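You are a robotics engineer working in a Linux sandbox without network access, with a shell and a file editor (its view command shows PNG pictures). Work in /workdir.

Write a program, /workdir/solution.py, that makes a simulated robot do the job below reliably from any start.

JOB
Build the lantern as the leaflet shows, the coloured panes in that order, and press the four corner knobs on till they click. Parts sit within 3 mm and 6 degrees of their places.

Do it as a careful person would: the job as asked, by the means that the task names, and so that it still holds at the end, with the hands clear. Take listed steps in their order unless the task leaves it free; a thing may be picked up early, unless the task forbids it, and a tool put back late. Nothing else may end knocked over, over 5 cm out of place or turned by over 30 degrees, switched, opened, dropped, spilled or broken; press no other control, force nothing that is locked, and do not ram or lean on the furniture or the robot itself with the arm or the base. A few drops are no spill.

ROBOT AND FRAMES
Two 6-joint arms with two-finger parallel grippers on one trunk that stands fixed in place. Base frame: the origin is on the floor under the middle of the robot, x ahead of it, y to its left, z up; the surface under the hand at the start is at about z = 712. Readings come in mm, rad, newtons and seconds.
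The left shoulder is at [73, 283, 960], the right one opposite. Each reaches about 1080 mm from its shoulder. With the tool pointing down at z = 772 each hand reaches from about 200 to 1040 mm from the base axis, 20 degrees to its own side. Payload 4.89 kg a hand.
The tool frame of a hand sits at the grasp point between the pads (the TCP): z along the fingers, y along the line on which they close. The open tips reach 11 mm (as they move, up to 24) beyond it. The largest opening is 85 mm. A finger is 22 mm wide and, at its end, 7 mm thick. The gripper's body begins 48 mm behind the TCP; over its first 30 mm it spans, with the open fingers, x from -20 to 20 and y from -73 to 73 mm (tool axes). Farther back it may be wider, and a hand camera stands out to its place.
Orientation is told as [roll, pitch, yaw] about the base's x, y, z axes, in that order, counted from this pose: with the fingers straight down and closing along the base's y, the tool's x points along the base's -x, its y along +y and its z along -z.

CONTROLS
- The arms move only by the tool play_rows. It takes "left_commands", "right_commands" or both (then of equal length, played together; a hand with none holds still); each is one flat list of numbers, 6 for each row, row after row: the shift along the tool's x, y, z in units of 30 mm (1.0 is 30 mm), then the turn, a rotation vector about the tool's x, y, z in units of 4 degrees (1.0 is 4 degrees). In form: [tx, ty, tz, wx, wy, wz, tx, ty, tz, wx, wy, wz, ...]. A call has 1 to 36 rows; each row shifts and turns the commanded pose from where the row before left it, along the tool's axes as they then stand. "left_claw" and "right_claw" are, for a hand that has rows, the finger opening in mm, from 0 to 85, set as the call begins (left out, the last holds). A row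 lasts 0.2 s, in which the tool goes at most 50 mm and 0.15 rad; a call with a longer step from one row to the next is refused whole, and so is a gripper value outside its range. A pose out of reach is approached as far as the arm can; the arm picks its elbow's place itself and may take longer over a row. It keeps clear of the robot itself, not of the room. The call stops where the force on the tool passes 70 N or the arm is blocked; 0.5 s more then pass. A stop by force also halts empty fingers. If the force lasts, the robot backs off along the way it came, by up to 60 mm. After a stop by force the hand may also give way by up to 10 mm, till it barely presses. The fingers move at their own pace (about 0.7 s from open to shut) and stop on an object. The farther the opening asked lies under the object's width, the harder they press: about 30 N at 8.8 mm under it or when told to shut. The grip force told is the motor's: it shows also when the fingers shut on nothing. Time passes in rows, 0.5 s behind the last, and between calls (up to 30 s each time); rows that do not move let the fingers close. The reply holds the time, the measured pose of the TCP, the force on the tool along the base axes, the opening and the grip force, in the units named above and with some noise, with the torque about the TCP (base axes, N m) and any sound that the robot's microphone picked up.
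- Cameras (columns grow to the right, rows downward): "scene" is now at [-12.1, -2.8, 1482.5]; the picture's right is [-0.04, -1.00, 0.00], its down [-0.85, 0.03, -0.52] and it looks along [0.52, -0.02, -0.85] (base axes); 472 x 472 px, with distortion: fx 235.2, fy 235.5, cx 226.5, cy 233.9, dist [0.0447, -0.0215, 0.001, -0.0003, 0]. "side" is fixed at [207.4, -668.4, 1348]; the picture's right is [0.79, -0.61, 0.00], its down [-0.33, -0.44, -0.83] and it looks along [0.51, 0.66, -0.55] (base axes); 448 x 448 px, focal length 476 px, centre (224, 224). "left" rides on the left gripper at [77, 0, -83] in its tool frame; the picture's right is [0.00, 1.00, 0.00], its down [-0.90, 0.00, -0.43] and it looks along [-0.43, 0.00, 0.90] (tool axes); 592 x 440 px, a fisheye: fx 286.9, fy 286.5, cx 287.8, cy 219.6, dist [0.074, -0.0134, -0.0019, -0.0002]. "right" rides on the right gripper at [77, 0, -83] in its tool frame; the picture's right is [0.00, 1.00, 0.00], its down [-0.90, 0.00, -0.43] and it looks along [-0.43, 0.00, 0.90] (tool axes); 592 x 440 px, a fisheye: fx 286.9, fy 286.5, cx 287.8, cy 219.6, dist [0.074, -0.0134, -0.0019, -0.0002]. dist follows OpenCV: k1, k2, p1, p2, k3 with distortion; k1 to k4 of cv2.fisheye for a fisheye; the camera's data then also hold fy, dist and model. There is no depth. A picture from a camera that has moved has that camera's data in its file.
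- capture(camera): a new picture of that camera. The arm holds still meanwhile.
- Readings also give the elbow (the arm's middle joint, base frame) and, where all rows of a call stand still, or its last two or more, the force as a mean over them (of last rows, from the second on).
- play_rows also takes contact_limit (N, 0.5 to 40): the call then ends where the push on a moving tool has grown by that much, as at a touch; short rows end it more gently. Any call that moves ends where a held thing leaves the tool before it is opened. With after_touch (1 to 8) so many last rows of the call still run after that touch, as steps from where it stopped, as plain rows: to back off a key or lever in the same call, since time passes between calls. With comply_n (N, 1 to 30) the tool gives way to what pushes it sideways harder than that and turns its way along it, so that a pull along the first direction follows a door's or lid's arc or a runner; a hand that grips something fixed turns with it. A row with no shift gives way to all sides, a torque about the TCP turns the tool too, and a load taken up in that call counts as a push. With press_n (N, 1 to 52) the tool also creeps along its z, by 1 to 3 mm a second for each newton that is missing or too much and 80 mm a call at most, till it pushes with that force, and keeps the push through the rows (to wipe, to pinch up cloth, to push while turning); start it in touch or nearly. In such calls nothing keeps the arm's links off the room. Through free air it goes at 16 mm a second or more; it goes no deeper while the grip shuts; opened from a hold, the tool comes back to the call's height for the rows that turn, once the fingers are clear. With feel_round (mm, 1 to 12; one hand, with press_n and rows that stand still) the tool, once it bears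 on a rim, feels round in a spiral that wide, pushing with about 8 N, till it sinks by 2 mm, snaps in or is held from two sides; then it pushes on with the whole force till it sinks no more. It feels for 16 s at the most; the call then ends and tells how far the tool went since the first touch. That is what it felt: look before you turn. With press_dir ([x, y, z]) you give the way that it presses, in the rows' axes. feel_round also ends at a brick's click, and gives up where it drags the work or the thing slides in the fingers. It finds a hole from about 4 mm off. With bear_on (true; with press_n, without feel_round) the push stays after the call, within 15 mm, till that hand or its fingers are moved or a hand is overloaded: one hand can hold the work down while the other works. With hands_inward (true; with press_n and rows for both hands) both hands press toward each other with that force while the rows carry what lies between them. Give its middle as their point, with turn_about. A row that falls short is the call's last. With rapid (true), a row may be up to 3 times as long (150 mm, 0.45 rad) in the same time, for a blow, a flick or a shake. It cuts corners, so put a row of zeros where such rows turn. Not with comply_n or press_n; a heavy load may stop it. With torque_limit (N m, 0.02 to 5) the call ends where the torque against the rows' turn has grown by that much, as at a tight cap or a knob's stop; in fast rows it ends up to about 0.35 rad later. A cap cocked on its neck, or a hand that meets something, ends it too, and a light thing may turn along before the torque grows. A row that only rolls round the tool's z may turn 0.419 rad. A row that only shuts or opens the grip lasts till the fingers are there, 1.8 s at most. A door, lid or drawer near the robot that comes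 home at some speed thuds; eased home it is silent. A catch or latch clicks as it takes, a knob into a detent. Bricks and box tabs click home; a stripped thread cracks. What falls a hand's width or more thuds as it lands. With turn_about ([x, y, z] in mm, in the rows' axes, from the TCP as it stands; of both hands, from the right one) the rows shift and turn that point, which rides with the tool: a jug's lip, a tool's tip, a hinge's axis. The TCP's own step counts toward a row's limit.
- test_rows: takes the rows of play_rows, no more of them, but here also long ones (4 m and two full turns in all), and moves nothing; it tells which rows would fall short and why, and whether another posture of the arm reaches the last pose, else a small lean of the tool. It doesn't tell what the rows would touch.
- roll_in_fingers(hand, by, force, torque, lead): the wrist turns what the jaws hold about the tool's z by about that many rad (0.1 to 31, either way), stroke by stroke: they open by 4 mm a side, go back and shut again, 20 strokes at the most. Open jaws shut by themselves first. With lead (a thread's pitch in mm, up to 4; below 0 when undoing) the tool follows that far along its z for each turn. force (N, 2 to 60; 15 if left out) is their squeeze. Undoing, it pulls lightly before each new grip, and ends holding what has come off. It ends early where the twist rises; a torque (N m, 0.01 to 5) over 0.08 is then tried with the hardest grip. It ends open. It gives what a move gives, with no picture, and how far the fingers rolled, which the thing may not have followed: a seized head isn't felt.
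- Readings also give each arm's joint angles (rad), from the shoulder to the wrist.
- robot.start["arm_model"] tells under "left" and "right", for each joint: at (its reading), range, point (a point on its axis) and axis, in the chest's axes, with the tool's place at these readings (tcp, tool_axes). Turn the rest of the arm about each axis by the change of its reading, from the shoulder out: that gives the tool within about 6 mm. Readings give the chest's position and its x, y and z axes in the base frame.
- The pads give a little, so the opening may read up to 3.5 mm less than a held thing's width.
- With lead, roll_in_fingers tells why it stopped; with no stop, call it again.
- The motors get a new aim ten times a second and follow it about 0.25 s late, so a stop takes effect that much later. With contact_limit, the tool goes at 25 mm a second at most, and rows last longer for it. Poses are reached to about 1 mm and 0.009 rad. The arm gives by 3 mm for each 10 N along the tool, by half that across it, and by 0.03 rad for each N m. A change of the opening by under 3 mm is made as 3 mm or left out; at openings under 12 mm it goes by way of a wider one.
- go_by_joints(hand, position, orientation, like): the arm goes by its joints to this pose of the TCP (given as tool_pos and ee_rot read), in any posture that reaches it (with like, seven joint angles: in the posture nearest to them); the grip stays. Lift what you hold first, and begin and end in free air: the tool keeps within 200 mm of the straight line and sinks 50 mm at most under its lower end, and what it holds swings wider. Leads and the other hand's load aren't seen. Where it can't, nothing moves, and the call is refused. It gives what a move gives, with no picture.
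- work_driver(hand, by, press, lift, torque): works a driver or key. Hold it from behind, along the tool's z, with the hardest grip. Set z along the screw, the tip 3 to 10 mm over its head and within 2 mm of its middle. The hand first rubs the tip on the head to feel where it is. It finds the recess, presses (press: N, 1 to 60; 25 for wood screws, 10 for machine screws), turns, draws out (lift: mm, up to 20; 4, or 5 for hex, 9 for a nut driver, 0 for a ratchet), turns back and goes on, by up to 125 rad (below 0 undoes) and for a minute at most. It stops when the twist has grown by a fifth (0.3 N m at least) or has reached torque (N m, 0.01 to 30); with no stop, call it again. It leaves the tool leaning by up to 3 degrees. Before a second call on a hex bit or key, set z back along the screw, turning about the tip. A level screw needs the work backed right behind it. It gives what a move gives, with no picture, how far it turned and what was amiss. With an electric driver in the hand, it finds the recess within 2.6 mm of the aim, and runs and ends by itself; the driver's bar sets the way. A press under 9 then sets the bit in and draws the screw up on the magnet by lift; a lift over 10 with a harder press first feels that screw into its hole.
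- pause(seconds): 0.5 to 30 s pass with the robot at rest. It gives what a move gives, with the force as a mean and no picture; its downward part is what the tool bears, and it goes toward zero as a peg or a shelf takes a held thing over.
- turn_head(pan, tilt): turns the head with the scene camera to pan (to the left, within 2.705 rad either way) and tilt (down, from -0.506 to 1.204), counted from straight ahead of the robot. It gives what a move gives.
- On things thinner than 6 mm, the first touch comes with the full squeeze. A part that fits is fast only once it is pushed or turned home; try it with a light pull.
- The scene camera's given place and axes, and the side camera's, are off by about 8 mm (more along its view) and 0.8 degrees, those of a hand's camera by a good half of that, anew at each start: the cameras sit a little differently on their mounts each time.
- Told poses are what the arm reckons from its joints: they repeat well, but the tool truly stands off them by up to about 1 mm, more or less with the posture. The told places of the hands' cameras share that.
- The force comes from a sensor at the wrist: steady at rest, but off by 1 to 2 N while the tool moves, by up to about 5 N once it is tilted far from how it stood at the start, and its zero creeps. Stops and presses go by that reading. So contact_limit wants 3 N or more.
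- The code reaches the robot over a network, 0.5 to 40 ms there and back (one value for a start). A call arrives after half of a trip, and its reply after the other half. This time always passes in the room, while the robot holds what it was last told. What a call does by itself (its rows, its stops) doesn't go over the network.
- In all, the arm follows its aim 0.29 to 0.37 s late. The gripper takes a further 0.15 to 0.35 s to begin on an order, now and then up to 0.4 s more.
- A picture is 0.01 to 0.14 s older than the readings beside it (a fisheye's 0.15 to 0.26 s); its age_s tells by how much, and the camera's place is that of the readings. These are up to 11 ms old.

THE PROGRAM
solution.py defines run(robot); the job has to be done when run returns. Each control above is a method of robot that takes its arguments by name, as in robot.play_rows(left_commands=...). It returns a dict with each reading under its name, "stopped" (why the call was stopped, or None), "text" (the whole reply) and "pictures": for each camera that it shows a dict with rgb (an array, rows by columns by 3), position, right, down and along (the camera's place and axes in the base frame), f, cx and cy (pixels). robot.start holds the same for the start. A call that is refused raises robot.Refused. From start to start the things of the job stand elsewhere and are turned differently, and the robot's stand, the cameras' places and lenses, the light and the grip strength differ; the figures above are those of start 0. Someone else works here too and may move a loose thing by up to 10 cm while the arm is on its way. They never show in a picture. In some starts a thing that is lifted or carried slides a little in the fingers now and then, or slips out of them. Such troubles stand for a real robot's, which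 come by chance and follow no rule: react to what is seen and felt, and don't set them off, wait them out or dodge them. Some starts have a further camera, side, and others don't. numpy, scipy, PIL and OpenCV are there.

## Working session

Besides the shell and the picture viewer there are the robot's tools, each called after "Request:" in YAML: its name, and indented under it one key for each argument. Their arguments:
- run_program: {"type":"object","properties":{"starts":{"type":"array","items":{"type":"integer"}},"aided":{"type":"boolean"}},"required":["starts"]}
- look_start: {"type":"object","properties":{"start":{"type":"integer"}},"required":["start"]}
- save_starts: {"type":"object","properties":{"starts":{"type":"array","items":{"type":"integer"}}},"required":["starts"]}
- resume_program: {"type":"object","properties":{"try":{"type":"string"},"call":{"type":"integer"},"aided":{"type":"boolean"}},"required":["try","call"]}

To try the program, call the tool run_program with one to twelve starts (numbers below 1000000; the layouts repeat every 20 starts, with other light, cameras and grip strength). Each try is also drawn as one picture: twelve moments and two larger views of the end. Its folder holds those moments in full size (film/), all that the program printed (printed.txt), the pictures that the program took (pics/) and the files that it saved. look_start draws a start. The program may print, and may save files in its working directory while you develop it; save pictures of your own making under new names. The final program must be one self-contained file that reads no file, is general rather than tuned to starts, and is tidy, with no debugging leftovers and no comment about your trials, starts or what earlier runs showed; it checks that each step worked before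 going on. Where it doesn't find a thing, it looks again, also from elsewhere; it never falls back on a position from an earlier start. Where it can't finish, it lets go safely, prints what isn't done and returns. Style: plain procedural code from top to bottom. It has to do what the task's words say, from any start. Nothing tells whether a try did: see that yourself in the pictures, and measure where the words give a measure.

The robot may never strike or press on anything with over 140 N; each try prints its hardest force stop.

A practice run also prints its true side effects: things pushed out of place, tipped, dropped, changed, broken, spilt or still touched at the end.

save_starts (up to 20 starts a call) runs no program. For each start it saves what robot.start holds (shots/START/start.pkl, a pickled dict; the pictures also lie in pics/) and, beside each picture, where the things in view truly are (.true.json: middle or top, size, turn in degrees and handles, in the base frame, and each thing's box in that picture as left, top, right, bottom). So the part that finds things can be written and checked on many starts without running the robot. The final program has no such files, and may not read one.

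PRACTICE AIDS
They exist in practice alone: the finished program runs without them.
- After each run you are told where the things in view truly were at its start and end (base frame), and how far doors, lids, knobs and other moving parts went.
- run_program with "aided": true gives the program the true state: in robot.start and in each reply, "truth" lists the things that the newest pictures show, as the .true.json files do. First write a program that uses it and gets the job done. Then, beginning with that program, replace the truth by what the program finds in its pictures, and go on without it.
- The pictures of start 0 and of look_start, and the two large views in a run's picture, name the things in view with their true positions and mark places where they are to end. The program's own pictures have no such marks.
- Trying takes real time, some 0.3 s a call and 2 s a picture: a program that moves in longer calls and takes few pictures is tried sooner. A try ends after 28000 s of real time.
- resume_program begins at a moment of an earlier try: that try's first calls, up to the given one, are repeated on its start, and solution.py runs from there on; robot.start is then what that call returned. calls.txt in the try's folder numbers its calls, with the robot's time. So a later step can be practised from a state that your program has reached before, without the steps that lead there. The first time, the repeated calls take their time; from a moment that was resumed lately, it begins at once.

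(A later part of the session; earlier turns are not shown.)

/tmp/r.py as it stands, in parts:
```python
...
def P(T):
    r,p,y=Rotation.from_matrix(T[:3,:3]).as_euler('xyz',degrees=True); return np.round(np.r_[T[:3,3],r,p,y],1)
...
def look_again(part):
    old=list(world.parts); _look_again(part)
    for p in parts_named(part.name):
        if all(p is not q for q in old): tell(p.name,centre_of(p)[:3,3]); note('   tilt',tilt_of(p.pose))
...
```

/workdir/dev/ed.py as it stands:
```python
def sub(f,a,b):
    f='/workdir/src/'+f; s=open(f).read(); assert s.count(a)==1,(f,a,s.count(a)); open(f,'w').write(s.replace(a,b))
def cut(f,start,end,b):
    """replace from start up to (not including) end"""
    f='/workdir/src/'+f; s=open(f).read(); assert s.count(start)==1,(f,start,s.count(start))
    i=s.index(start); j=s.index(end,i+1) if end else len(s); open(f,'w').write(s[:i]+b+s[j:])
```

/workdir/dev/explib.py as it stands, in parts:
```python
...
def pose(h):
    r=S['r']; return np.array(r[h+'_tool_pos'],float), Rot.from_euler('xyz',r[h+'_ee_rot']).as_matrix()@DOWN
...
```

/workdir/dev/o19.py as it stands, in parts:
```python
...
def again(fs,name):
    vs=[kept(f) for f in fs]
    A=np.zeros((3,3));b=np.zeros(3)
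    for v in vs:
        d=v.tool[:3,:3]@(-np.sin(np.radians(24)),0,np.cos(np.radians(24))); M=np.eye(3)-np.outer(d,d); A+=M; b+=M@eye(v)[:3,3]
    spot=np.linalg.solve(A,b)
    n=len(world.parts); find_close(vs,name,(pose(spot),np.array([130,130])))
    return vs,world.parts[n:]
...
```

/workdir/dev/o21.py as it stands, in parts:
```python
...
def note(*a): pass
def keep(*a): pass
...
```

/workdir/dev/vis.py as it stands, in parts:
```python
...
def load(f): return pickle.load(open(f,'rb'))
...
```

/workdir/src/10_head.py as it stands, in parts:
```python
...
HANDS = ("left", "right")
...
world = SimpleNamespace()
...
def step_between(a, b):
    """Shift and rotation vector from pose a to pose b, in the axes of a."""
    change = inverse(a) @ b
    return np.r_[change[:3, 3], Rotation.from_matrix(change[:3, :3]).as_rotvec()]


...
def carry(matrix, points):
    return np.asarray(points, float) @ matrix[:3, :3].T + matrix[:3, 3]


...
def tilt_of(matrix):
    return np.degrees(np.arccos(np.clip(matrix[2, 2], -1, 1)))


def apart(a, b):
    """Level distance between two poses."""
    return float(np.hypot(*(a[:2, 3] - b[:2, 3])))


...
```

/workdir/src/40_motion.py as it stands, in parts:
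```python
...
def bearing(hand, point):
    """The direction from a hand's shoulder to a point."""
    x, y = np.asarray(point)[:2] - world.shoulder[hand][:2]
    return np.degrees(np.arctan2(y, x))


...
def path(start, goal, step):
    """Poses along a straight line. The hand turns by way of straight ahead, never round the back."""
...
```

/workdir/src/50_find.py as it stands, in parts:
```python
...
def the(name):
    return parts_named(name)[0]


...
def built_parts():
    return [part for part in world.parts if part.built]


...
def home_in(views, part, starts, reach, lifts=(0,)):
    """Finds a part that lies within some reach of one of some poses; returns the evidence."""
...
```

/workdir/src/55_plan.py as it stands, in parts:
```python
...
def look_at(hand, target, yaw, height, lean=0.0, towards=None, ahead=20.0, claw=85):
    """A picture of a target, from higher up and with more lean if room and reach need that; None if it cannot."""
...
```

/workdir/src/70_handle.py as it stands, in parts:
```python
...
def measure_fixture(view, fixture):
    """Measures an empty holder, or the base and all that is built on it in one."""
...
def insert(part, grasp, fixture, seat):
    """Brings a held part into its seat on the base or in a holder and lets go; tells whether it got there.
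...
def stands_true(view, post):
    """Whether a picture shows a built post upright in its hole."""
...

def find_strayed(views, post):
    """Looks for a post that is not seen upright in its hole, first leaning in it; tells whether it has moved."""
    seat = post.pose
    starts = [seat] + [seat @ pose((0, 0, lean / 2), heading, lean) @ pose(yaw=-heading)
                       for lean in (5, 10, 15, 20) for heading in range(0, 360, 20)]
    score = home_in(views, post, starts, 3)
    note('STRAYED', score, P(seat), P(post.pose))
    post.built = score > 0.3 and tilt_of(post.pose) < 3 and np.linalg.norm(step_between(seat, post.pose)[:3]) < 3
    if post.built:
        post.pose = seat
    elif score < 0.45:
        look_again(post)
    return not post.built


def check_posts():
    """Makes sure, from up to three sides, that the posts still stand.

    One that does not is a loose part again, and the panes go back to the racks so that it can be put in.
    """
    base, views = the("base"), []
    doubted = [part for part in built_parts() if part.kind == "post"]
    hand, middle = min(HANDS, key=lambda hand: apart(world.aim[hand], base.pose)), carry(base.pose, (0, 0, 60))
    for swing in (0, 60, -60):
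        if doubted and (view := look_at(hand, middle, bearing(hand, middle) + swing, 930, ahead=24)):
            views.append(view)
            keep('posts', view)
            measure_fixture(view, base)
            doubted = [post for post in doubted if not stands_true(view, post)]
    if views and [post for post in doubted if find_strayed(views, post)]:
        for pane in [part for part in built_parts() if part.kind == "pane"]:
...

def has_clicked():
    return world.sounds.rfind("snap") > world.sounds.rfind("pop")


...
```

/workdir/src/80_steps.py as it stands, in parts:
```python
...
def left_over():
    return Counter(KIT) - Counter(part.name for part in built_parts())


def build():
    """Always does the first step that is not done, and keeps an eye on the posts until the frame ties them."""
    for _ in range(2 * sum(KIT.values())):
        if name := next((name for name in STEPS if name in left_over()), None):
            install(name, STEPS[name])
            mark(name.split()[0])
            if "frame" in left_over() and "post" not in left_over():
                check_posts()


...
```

```bash
cd /workdir && cat dev/ed.py dev/resume3.sh dev/build.sh dev/final.py dev/sum.py && ls && ls runs 2>/dev/null | tail -30
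```

```text
def sub(f,a,b):
    f='/workdir/src/'+f; s=open(f).read(); assert s.count(a)==1,(f,a,s.count(a)); open(f,'w').write(s.replace(a,b))
def cut(f,start,end,b):
    """replace from start up to (not including) end"""
    f='/workdir/src/'+f; s=open(f).read(); assert s.count(start)==1,(f,start,s.count(start))
    i=s.index(start); j=s.index(end,i+1) if end else len(s); open(f,'w').write(s[:i]+b+s[j:])
#!/bin/bash
# usage: resume3.sh run_dir state_pickle call 'python to run first' [seq]; goes on with the build from a saved state
cd /workdir
python3 - "$@" <<'P' > /tmp/r.py
import pickle,sys
run,f,call,first=sys.argv[1:5]; seq=sys.argv[5] if len(sys.argv)>5 else '/tmp/seq0.py'
st=pickle.load(open(f'runs/{run}/{f}','rb')); st=st[1] if isinstance(st,tuple) else st
print(open('dev/hook.py').read()); print(open('dev/inject.py').read()); print(open(seq).read())
print("RESUME =",repr(pickle.dumps(st))); print("RESUME_CALL =",call)
print(f'''
begin=lambda robot:None
def survey():
    {first}
def resumed(): _run(world.robot)
''')
P
dev/build.sh /tmp/r.py
#!/bin/bash
cd /workdir; cat src/[0-9]*.py "$@" > solution.py; python3 -m py_compile solution.py && wc -l solution.py
"""src/*.py without the development calls -> argv[1]"""
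import ast,glob,sys,re,builtins
text=''.join(open(f).read() for f in sorted(glob.glob('/workdir/src/[0-9]*.py'))); lines=text.split('\n'); drop=set()
def dev(n):
    if isinstance(n,ast.Expr) and isinstance(n.value,ast.Call) and getattr(n.value.func,'id','') in('note','keep','mark'): return True
    return isinstance(n,(ast.For,ast.If)) and not n.orelse and all(map(dev,n.body))
for n in ast.walk(ast.parse(text)):
    if dev(n): drop|=set(range(n.lineno-1,n.end_lineno))
out='\n'.join(l for i,l in enumerate(lines) if i not in drop).rstrip('\n')+'\n'
tree=ast.parse(out); open(sys.argv[1],'w').write(out)
top=set()
for n in tree.body:
    if isinstance(n,(ast.FunctionDef,ast.ClassDef)): top.add(n.name)
    elif isinstance(n,(ast.Import,ast.ImportFrom)): top|={a.asname or a.name for a in n.names}
    else: top|={m.id for m in ast.walk(n) if isinstance(m,ast.Name) and isinstance(m.ctx,ast.Store)}
loads={m.id for m in ast.walk(tree) if isinstance(m,ast.Name) and isinstance(m.ctx,ast.Load)}
print('unused top:',top-loads)
for f in tree.body:
    if isinstance(f,ast.FunctionDef):
        st={m.id for m in ast.walk(f) if isinstance(m,ast.Name) and isinstance(m.ctx,ast.Store)}|{m.arg for m in ast.walk(f) if isinstance(m,ast.arg)}|{m.name for m in ast.walk(f) if isinstance(m,(ast.FunctionDef,ast.ExceptHandler)) and m is not f and m.name}
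        ld={m.id for m in ast.walk(f) if isinstance(m,ast.Name) and isinstance(m.ctx,ast.Load)}
        if st-ld-{'_'}: print('unused in',f.name,st-ld-{'_'})
        if ld-st-top-set(dir(builtins)): print('UNDEFINED in',f.name,ld-st-top-set(dir(builtins)))
        if st&top: print('shadows in',f.name,st&top)
L=out.split('\n'); print(len(L),'lines; over 120:',sum(len(l)>120 for l in L),'over 130:',sum(len(l)>130 for l in L),'max',max(map(len,L)))
import sys,re,glob
for d in sorted(glob.glob(f'/workdir/runs/{sys.argv[1]}_start*'),key=lambda d:int(d.split('start')[1])):
    L=open(d+'/log.txt').read().split('\n'); out=[];n=0;sl=0;hs=[];again=0
    for l in L:
        m=re.match(r'\[(\d+)\] +(\S+) ?(.*)',l)
        if not m: continue
        c,k,r=m.groups()
        if k=='take': n=0;hs=[];sl=0;se=0;hand=r.split(' left')[0]!=r
        if k=='probe': n+=1
        if k=='seated': se+=1
        if k=='held':
            hs.append(float(re.search(r' (-?\d\.\d+) ',' '+r).group(1))); sl=[float(x) for x in r.split('[')[-1].strip(' ]').split()]
        if k=='check':
            name=r.split(' 0')[0].split(' -0')[0]; sc=re.search(r'-?\d\.\d+',r).group(0)
            big=f" slid{np_}" if (np_:=[round(x) for x in sl] if sl and (max(map(abs,sl[:3]))>2 or max(map(abs,sl[3:]))>3) else '') else ''
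            out.append(f"{name[:2]}{'L' if hand else 'R'}{n}{'s%d'%se if se>1 else ''}{'(h%.2f)'%min(hs) if hs and min(hs)<.4 else ''}{'(c'+sc+')' if float(sc)<.47 else ''}{big.replace(', ',',')}")
        if k=='press': f=r.split()[0]
        if k=='!!' and 'snap' in r: out.append('*')
        elif k=='!!' and 'left the tool' in r: out.append(f'SLIP@{c}')
        elif k=='!!' and 'thud' in r and 'None' in r: pass
        elif k=='!!': out.append(f'!!{c}:'+re.sub(r"None|[{}']|hand out of reach, approached as far as the arm can",'',r)[:50])
        if k in('AGAIN','relay','room','NOWAY'): out.append(f'{k.lower()}@{c}')
        if k=='DROPPED': out.append(f'DROP {r[:2]}@{c}')
        if k=='TRUE': out.append('t'+r.split(' EST')[0].split()[-1])
        if k in('UNFINISHED','WRONG'): out.append(f'{k}@{c} {r}')
        if k=='MARK' and 'roof' in r: out.append('DONE '+c+' '+r[5:])
    print(d.split('start')[1]+':',' '.join(out))
__pycache__
dev
pics
runs
shots
solution.py
src
start0
truth_list.py
view
034_start108
034_start109
035_start106
035_start90
035_start91
035_start92
035_start93
035_start95
035_start96
035_start97
036_start106
037_start106
038_start106
039_start106
040_start106
041_start106
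042_start106
043_start106
044_start106
045_start106
046_start110
046_start111
046_start112
046_start113
046_start114
046_start115
046_start116
046_start117
046_start118
046_start119
```

```bash
cd /workdir && cat dev/mc.py && sed -n 295,360p runs/046_start115/calls.txt | cut -c1-150
```

```text
"""montage by call number: mc.py RUN a b out cols [stride]"""
import sys,glob,os,cv2,numpy as np
run,a,b,out,cols=sys.argv[1],int(sys.argv[2]),int(sys.argv[3]),sys.argv[4],int(sys.argv[5]); stride=int(sys.argv[6]) if len(sys.argv)>6 else 1
fs=sorted(glob.glob(f'runs/{run}/pics/*.png'),key=lambda f:int(os.path.basename(f).split('_')[0]))
calls=[int(l.split()[0]) for l in open(f'runs/{run}/calls.txt') if l.split() and l.split()[-1]=='capture']
fs=fs[len(fs)-len(calls):] if len(fs)>=len(calls) else fs; calls=calls[len(calls)-len(fs):]
sel=[(c,f) for c,f in zip(calls,fs) if a<=c<=b][::stride]
W=1600//cols; H=int(W*440/592); ims=[]
for c,f in sel:
    im=cv2.resize(cv2.imread(f),(W,H),interpolation=cv2.INTER_AREA)
    cv2.putText(im,f'{c} '+os.path.basename(f)[:-4],(4,16),0,0.5,(0,255,255),2); ims.append(im)
while len(ims)%cols: ims.append(np.zeros_like(ims[0]))
cv2.imwrite(out,np.vstack([np.hstack(ims[i:i+cols]) for i in range(0,len(ims),cols)])); print(len(sel),len(fs),len(calls))
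295 479.7 s capture
296 481.2 s play_rows
297 482.0 s play_rows
298 484.7 s play_rows
299 485.9 s play_rows
300 487.9 s play_rows
301 489.9 s play_rows
302 491.6 s play_rows
303 491.6 s capture
304 497.1 s play_rows
305 498.6 s play_rows
306 498.6 s capture
307 499.9 s play_rows
308 502.7 s play_rows
309 502.7 s capture
310 503.8 s play_rows
311 504.6 s play_rows
312 505.9 s play_rows
313 508.1 s play_rows
314 510.1 s play_rows
315 511.9 s play_rows
316 513.5 s play_rows
317 513.5 s capture
318 515.6 s play_rows
319 517.2 s play_rows
320 521.4 s play_rows
321 521.4 s capture
322 524.2 s play_rows
323 524.3 s capture
324 527.1 s play_rows
325 527.1 s capture
326 540.8 s play_rows
327 541.8 s play_rows
328 541.8 s capture
329 542.7 s play_rows
330 545.5 s play_rows
331 545.6 s capture
332 546.7 s play_rows
333 547.9 s play_rows
334 550.1 s play_rows
335 552.2 s play_rows
336 553.2 s play_rows
337 558.5 s play_rows
338 559.9 s play_rows
339 559.9 s capture
340 561.1 s play_rows
341 564.2 s play_rows
342 566.3 s play_rows
343 567.9 s play_rows
344 568.9 s play_rows
345 572.3 s play_rows
346 572.3 s capture
347 575.2 s play_rows
348 575.2 s capture
349 578.1 s play_rows
350 578.1 s capture
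351 593.9 s play_rows
352 594.9 s play_rows
353 594.9 s capture
354 596.2 s play_rows
355 599.0 s play_rows
356 599.0 s capture
357 600.2 s play_rows
358 601.0 s play_rows
359 602.2 s play_rows
360 604.2 s play_rows
```

```bash
cd /workdir && python3 dev/mc.py 046_start115 295 360 view/m115.png 4 && python3 dev/mc.py 046_start119 290 385 view/m119.png 5; ls runs/046_start115 | head
```

```text
16 112 112
23 125 125
calls.txt
film
film.png
pics
printed.txt
solution.py
```

View /workdir/view/m115.png

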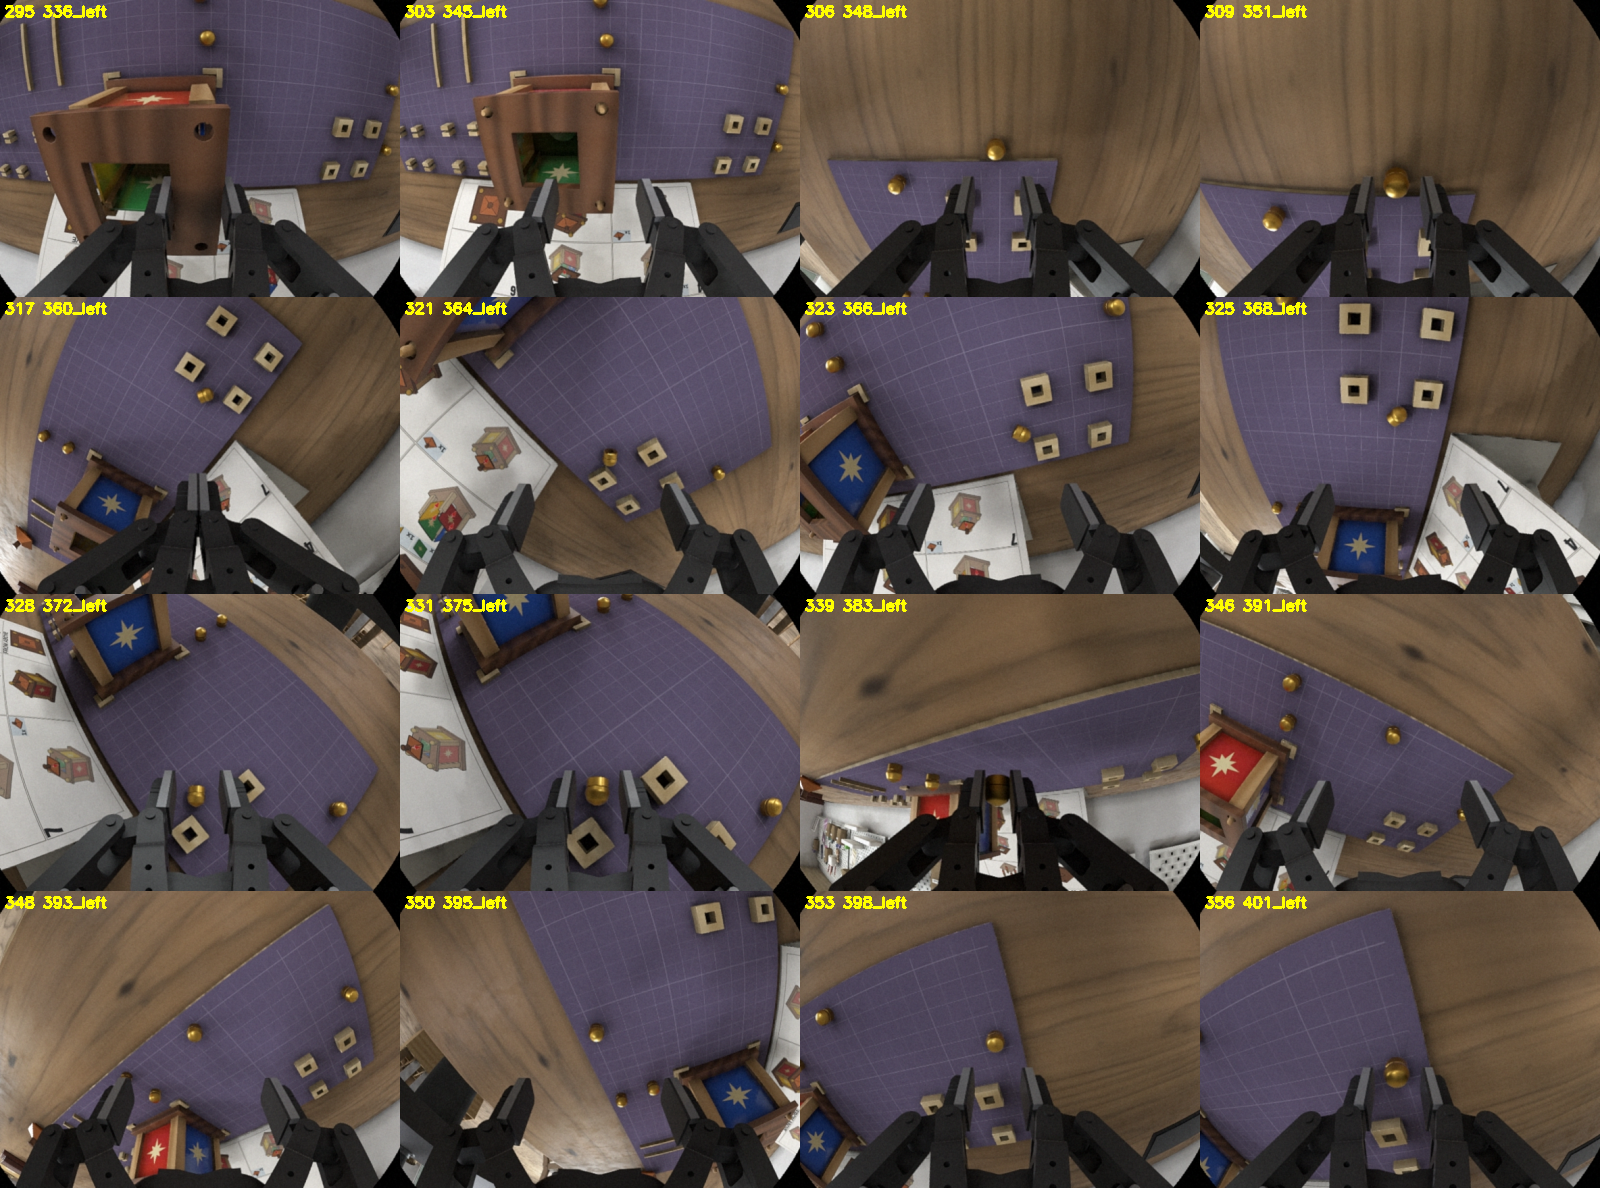

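View /workdir/view/m119.png

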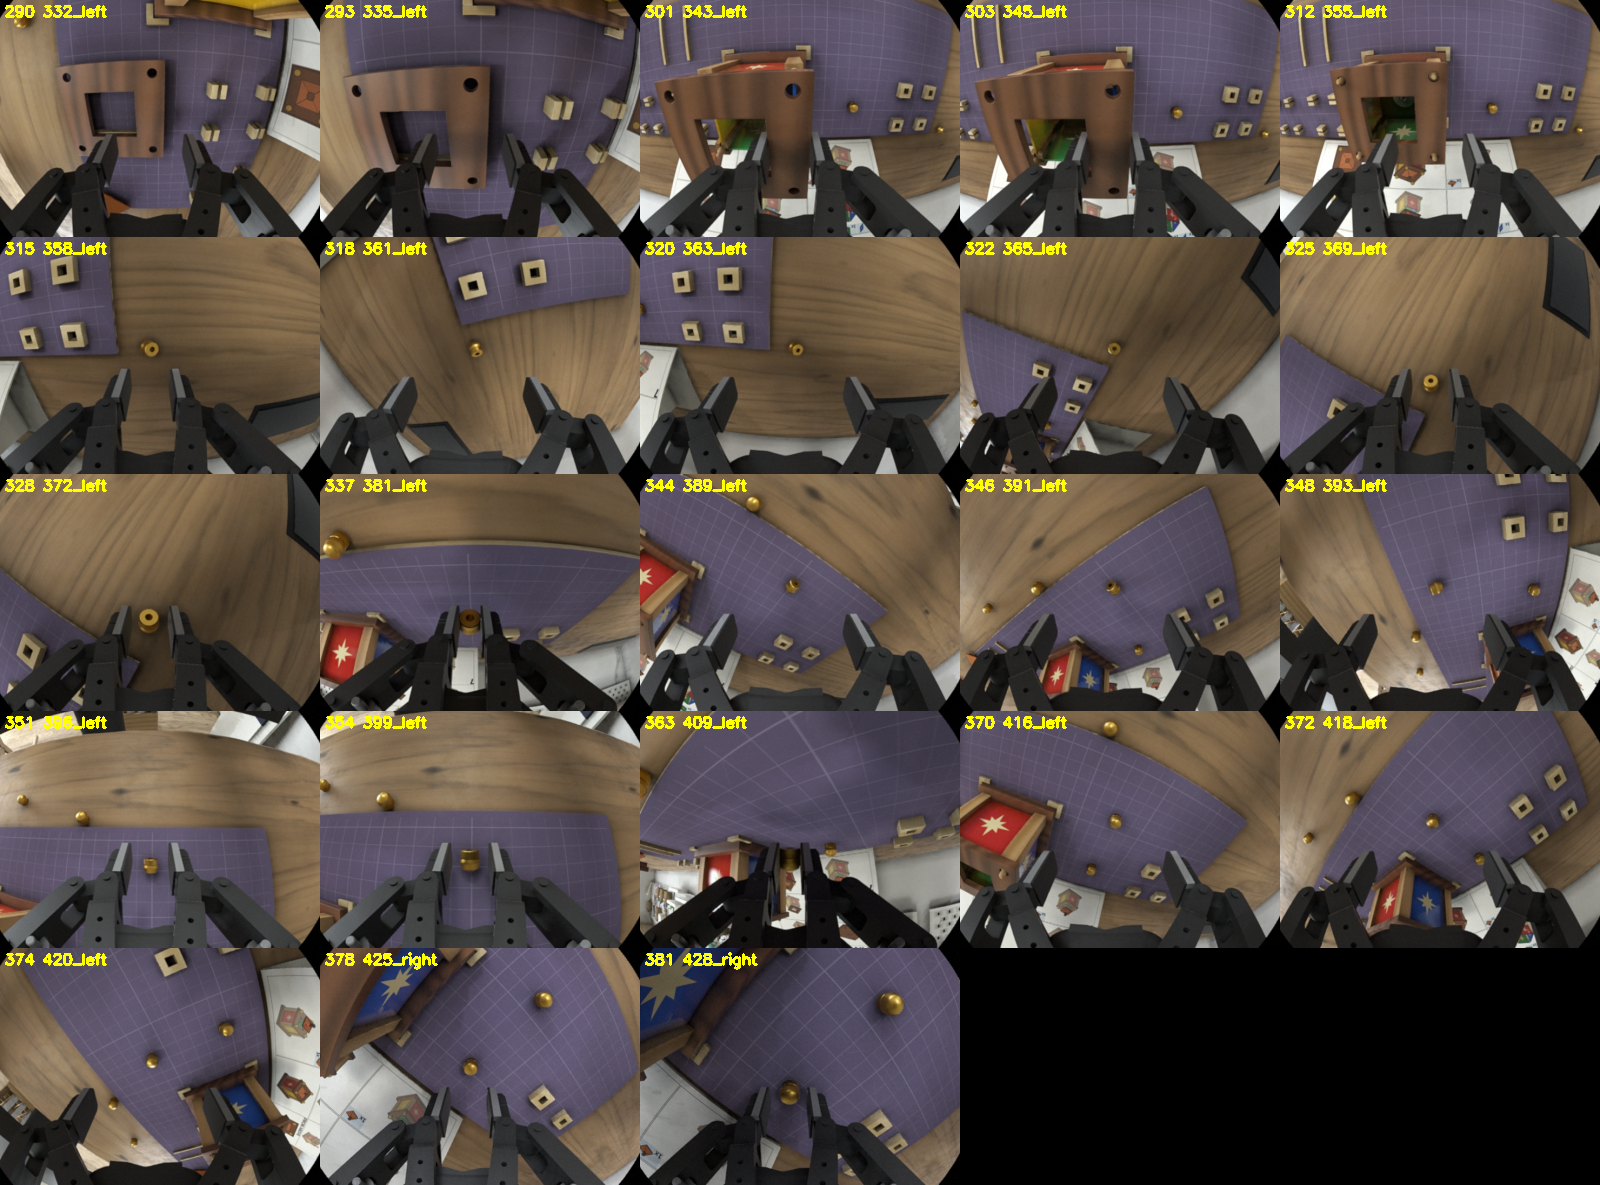

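```bash
cd /workdir && ls shots | tr '\n' ' '; echo; python3 - <<'P'
import json,glob
for s in (19,):
    for f in sorted(glob.glob(f'shots/{s}/*.true.json'))+sorted(glob.glob(f'shots/{s}/pics/*.true.json')):
        d=json.load(open(f))
        print(f)
        items=d if isinstance(d,list) else d.get('things',d)
        for t in items:
            if 'knob' in str(t)[:60]: print('  ',str(t)[:200])
        break
P
python3 dev/mc.py 046_start119 0 290 view/m119a.png 6 2
```

```text
0 1 10 11 110 115 119 12 13 14 15 16 17 18 19 2 3 4 5 6 7 8 9 
shots/19/pics/000_left.true.json
   {'name': 'corner knob', 'centre': [685.0, 152.0, 728.0], 'size': [19.0, 19.0, 20.0], 'yaw': -106.0, 'tilt': 0, 'foot_top_z': [718.0, 738.0], 'box': [122, 170, 138, 186]}
   {'name': 'corner knob', 'centre': [423.0, -44.0, 722.0], 'size': [19.0, 19.0, 20.0], 'yaw': 29.0, 'tilt': 0, 'foot_top_z': [712.0, 732.0], 'box': [-1, 4, 23, 31]}
   {'name': 'corner knob', 'centre': [746.0, 418.0, 722.0], 'size': [19.0, 19.0, 20.0], 'yaw': 13.0, 'tilt': 151, 'foot_top_z': [708.0, 736.0], 'box': [322, 212, 339, 227]}
   {'name': 'corner knob', 'centre': [462.0, 96.0, 722.0], 'size': [19.0, 19.0, 20.0], 'yaw': 126.0, 'tilt': 0, 'foot_top_z': [712.0, 732.0], 'box': [68, 5, 92, 29]}
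37 125 125
```

View /workdir/view/m119a.png

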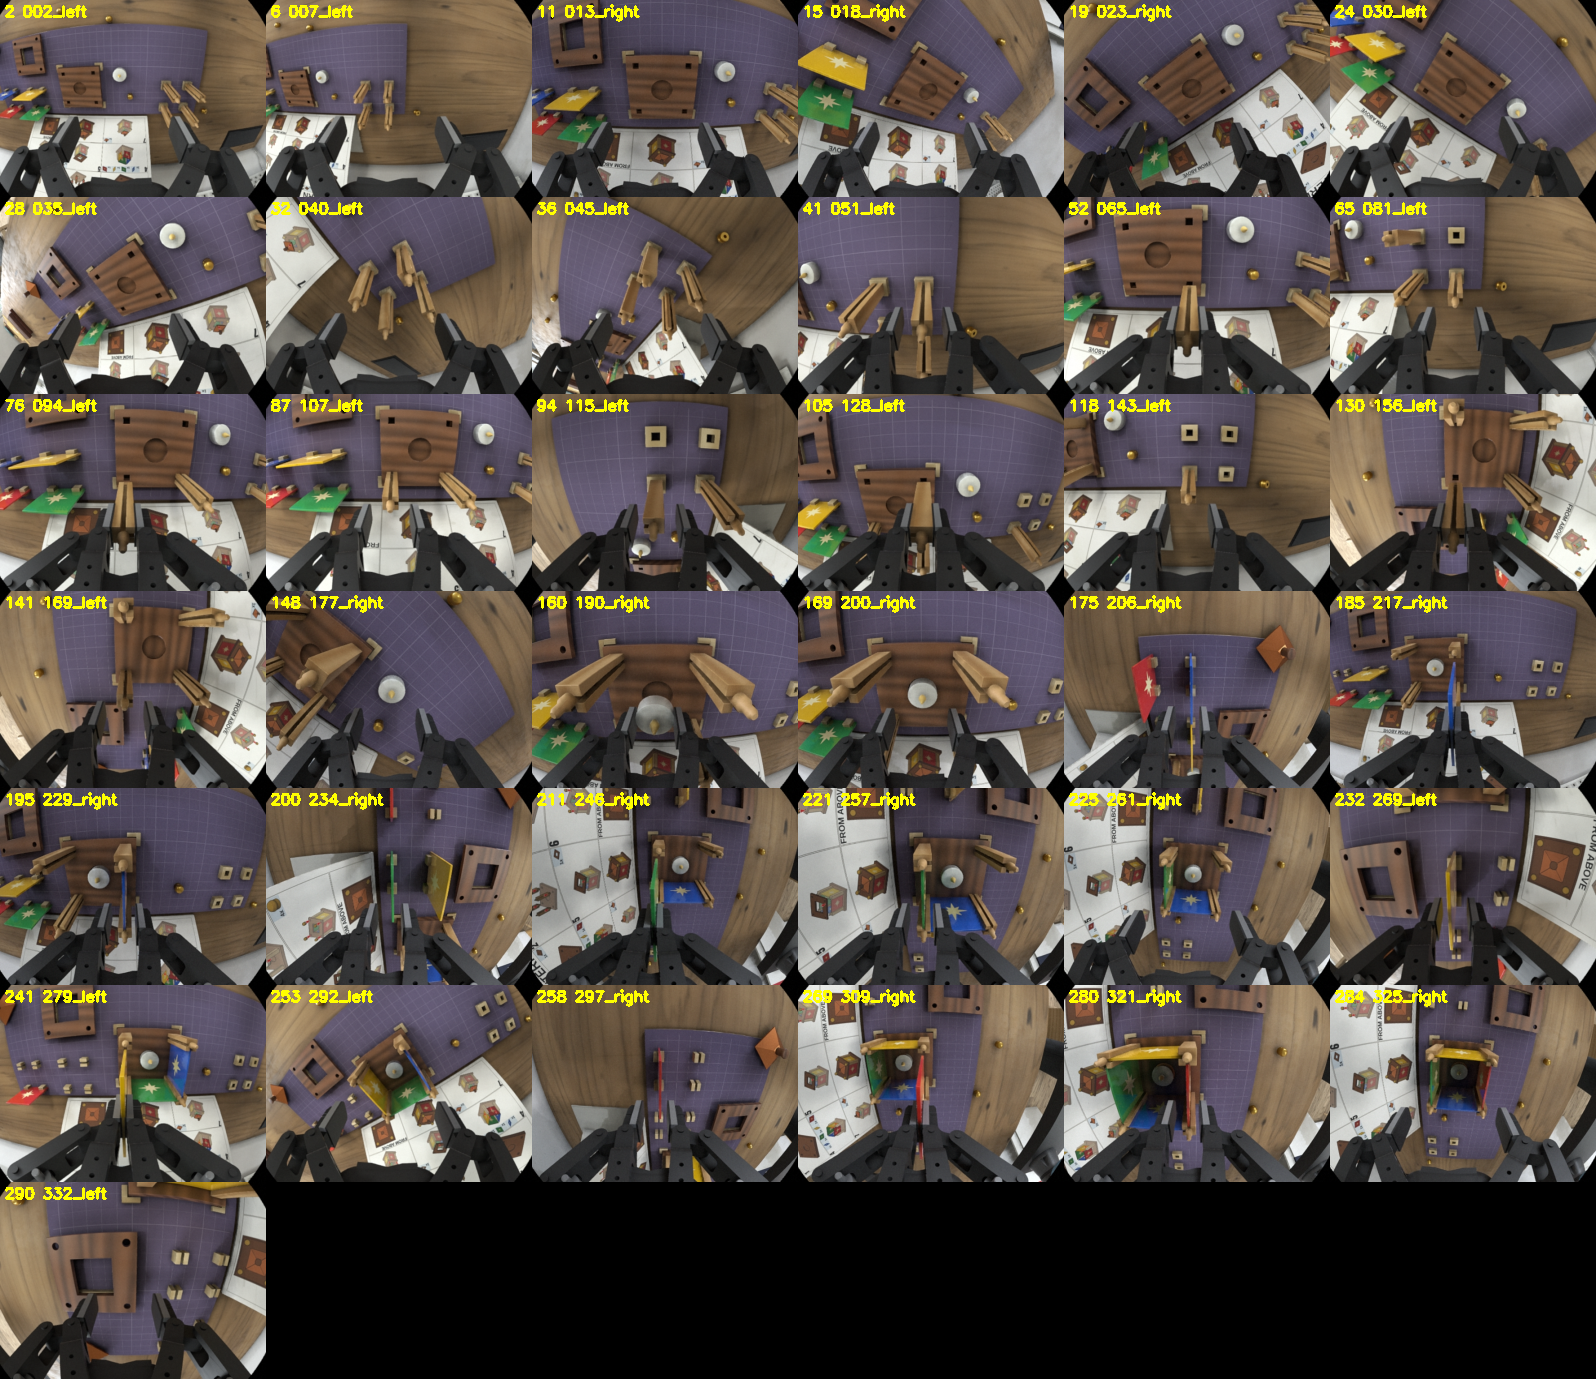

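```bash
cd /workdir && cp -r src /tmp/src_v2 && python3 - <<'P'
import sys; sys.path.insert(0,'dev')
from ed import *
cut('70_handle.py','def find_strayed(views, post):','def has_clicked():','''def find_strayed(views, post):
    """Looks for a post that is not seen upright in its hole, first leaning in it. If it has moved, it is loose again."""
    seat = post.pose
    starts = [seat] + [seat @ pose((0, 0, lean / 2), heading, lean) @ pose(yaw=-heading)
                       for lean in (5, 10, 15, 20) for heading in range(0, 360, 20)]
    score = home_in(views, post, starts, 3)
    note('STRAYED', score, P(seat), P(post.pose))
    post.built = score > 0.3 and tilt_of(post.pose) < 5 and np.linalg.norm(step_between(seat, post.pose)[:3]) < 4
    if post.built:
        post.pose = seat
    elif score < 0.45:
        look_again(post)


def check_posts():
    """Makes sure, from up to three sides, that the posts still stand."""
    base, views = the("base"), []
    doubted = [part for part in built_parts() if part.kind == "post"]
    hand, middle = min(HANDS, key=lambda hand: apart(world.aim[hand], base.pose)), carry(base.pose, (0, 0, 60))
    for swing in (0, 60, -60):
        if doubted and (view := look_at(hand, middle, bearing(hand, middle) + swing, 930, ahead=24)):
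            views.append(view)
            keep('posts', view)
            measure_fixture(view, base)
            doubted = [post for post in doubted if not stands_true(view, post)]
    for post in doubted if views else ():
        find_strayed(views, post)


''')
sub('80_steps.py','''    """Always does the first step that is not done, and keeps an eye on the posts until the frame ties them."""''','''    """Always does the first step that is not done. The posts are checked once more before the panes go in."""''')
sub('80_steps.py','''            if "frame" in left_over() and "post" not in left_over():''','''            if name in ("post", "light") and "post" not in left_over():''')
P
dev/resume3.sh 035_start106 state_posts.pkl 141 'check_posts()'
```

```text
2258 solution.py
```

Request:
resume_program:
  try: "035_start106"
  call: 141
  aided: true

```text
start 106: the program ran to its end; ended at 835 s after 352 calls; force stops 0; side effects: none; picture: runs/048_start106/film.png
truly, at the start (base frame, mm): grooved lantern post middle [675.0, 280.0, 778.0], turned -90.0 degrees; grooved lantern post middle [675.0, 210.0, 778.0], turned -90.0 degrees; grooved lantern post middle [600.0, 280.0, 778.0], turned 0.0 degrees; grooved lantern post middle [600.0, 210.0, 778.0], turned 0.0 degrees; red resin pane middle [679.0, -355.0, 763.0], turned -90.0 degrees; yellow resin pane middle [609.0, -220.0, 763.0], turned -90.0 degrees; green resin pane middle [679.0, -220.0, 763.0], turned -90.0 degrees; blue resin pane middle [609.0, -355.0, 763.0], turned -90.0 degrees; battery tea light middle [465.0, 53.0, 736.0], turned -89.0 degrees; lantern top frame middle [490.0, -220.0, 730.0], turned -90.0 degrees; copper lantern roof middle [451.0, -369.0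, 744.0], turned 28.0 degrees; corner knob middle [607.0, 60.0, 728.0], turned 26.0 degrees; corner knob middle [563.0, 170.0, 728.0], turned -50.0 degrees; corner knob middle [506.0, 138.0, 728.0], turned 140.0 degrees; corner knob middle [482.0, -103.0, 728.0], turned 145.0 degrees; twine roll middle [923.0, -161.0, 1034.0], turned -90.0 degrees
truly, at the end (base frame, mm): grooved lantern post middle [558.0, -97.0, 782.0], turned 178.0 degrees; grooved lantern post middle [653.0, -97.0, 782.0], turned -90.0 degrees; grooved lantern post middle [652.0, -2.0, 782.0], turned 0.0 degrees; grooved lantern post middle [558.0, -3.0, 782.0], turned 90.0 degrees; red resin pane middle [559.0, -49.0, 779.0], turned -90.0 degrees; yellow resin pane middle [605.0, -97.0, 779.0], turned 0.0 degrees; green resin pane middle [653.0, -50.0, 779.0], turned -90.0 degrees; blue resin pane middle [605.0, -2.0, 779.0], turned -180.0 degrees; battery tea light middle [605.0, -50.0, 747.0], turned -131.0 degrees; lantern top frame middle [606.0, -49.0, 830.0], turned 1.0 degrees; copper lantern roof middle [606.0, -49.0, 854.0], turned 91.0 degrees; corner knob middle [558.0, -97.0, 845.0], turned 41.0 degrees; corner knob middle [653.0, -97.0, 845.0], turned -62.0 degrees; corner knob middle [558.0, -2.0, 845.0], turned 126.0 degrees; corner knob middle [652.0, -2.0, 845.0], turned 132.0 degrees
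The lantern is built.
```

```bash
cd /workdir && grep -E "STRAYED|righted|AGAIN|stands" runs/048_start106/log.txt | head -20; python3 dev/final.py solution.py && cp solution.py dev/final_v3.py && md5sum solution.py && diff dev/final_v2.py solution.py; grep -nE "note\(|keep\(|mark\(|open\(|truth|pickle" solution.py
```

```text
[144]   stands [653.1  -2.5] 0.68 0.38
[144]   stands [558.1  -2.2] 0.62 0.36
[144]   stands [557.8 -97.2] 0.6 0.28
[144]   stands [652.8 -97.5] 0.39 1.24
[146]   stands [652.9 -98. ] 0.16 0.55
[148]   stands [652.6 -97.5] 0.37 0.99
[148] STRAYED 0.64 [652.6 -97.5 732.1  -0.    0.1 -90. ] [653.3 -98.8 737.7  -5.    8.6 -90.5]
[158]   righted [651.7 -95.7 739.3   0.3   0.  -88.8] [ 1.3 -1.1 -1. ]
[177]   stands [652.2  -2. ] 0.69 0.5
[177]   stands [557.2  -2.2] 0.67 0.36
[177]   stands [557.3 -97.2] 0.62 0.2
[177]   stands [652.3 -97. ] 0.71 0.43
[203]   stands [653.2  -0.8] 0.72 0.8
[203]   stands [558.2  -1.1] 0.74 0.26
[203]   stands [558.5 -96.1] 0.74 0.62
[203]   stands [653.5 -95.8] 0.71 0.48
unused top: {'run', '_'}
shadows in shifted {'x', 'y'}
shadows in square {'x', 'y'}
shadows in circle {'x', 'y'}
shadows in board_shape {'x', 'y', '_'}
shadows in base_shape {'x', 'y'}
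shadows in post_shape {'x', 'y'}
shadows in frame_shape {'x', 'y'}
shadows in pads_shape {'side'}
shadows in surface_points {'_'}
shadows in part_points {'point'}
shadows in new_part {'name'}
shadows in gripper_solids {'side'}
shadows in camera_pose {'_'}
shadows in bearing {'point', 'x', 'y'}
shadows in wrist_joints {'side', 'x', 'y', '_'}
shadows in parts_named {'name'}
shadows in the {'name'}
shadows in is_missing {'name'}
shadows in tint {'name'}
shadows in patches {'name'}
shadows in turn_to_grooves {'x', 'y', '_'}
shadows in coloured_poses {'name'}
shadows in home_in {'_'}
shadows in holder_of {'name'}
shadows in candidates {'name'}
shadows in stray_patches {'name'}
shadows in find_close {'_', 'name'}
shadows in hand_points {'point'}
shadows in height_maps {'_'}
shadows in grasps_of {'point', 'x', '_'}
shadows in park {'_'}
shadows in calibrate {'_'}
shadows in survey {'x', 'y', 'name'}
shadows in add_missing {'name'}
shadows in nearest_hand {'point'}
shadows in inspect {'name'}
shadows in search {'name', '_'}
shadows in nudge {'x', 'y'}
shadows in hover_over {'_'}
shadows in take {'x', '_'}
shadows in feel_in {'_'}
shadows in pushing_poses {'_'}
shadows in shove {'_'}
shadows in press_knob {'_'}
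shadows in spare_parts {'name'}
shadows in install {'name'}
shadows in vacant {'name'}
shadows in next_post {'x', 'y', '_'}
shadows in next_knob {'x', 'y'}
shadows in build {'_', 'name'}
shadows in look_over {'_'}
shadows in run {'name'}
2127 lines; over 120: 1 over 130: 0 max 121
fa5daeb6b38b6a2feb76493fb24bca75  solution.py
1919c1919
<     """Looks for a post that is not seen upright in its hole, first leaning in it; tells whether it has moved."""
---
>     """Looks for a post that is not seen upright in its hole, first leaning in it. If it has moved, it is loose again."""
1924c1924
<     post.built = score > 0.3 and tilt_of(post.pose) < 3 and np.linalg.norm(step_between(seat, post.pose)[:3]) < 3
---
>     post.built = score > 0.3 and tilt_of(post.pose) < 5 and np.linalg.norm(step_between(seat, post.pose)[:3]) < 4
1929d1928
<     return not post.built
1933,1936c1932
<     """Makes sure, from up to three sides, that the posts still stand.
< 
<     One that does not is a loose part again, and the panes go back to the racks so that it can be put in.
<     """
---
>     """Makes sure, from up to three sides, that the posts still stand."""
1945,1949c1941,1942
<     if views and [post for post in doubted if find_strayed(views, post)]:
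<         for pane in [part for part in built_parts() if part.kind == "pane"]:
<             pane.built = False
<             right_up(pane)
<             look_again(pane)
---
>     for post in doubted if views else ():
>         find_strayed(views, post)
2087c2080
<     """Always does the first step that is not done, and keeps an eye on the posts until the frame ties them."""
---
>     """Always does the first step that is not done. The posts are checked once more before the panes go in."""
2091c2084
<             if "frame" in left_over() and "post" not in left_over():
---
>             if name in ("post", "light") and "post" not in left_over():
```

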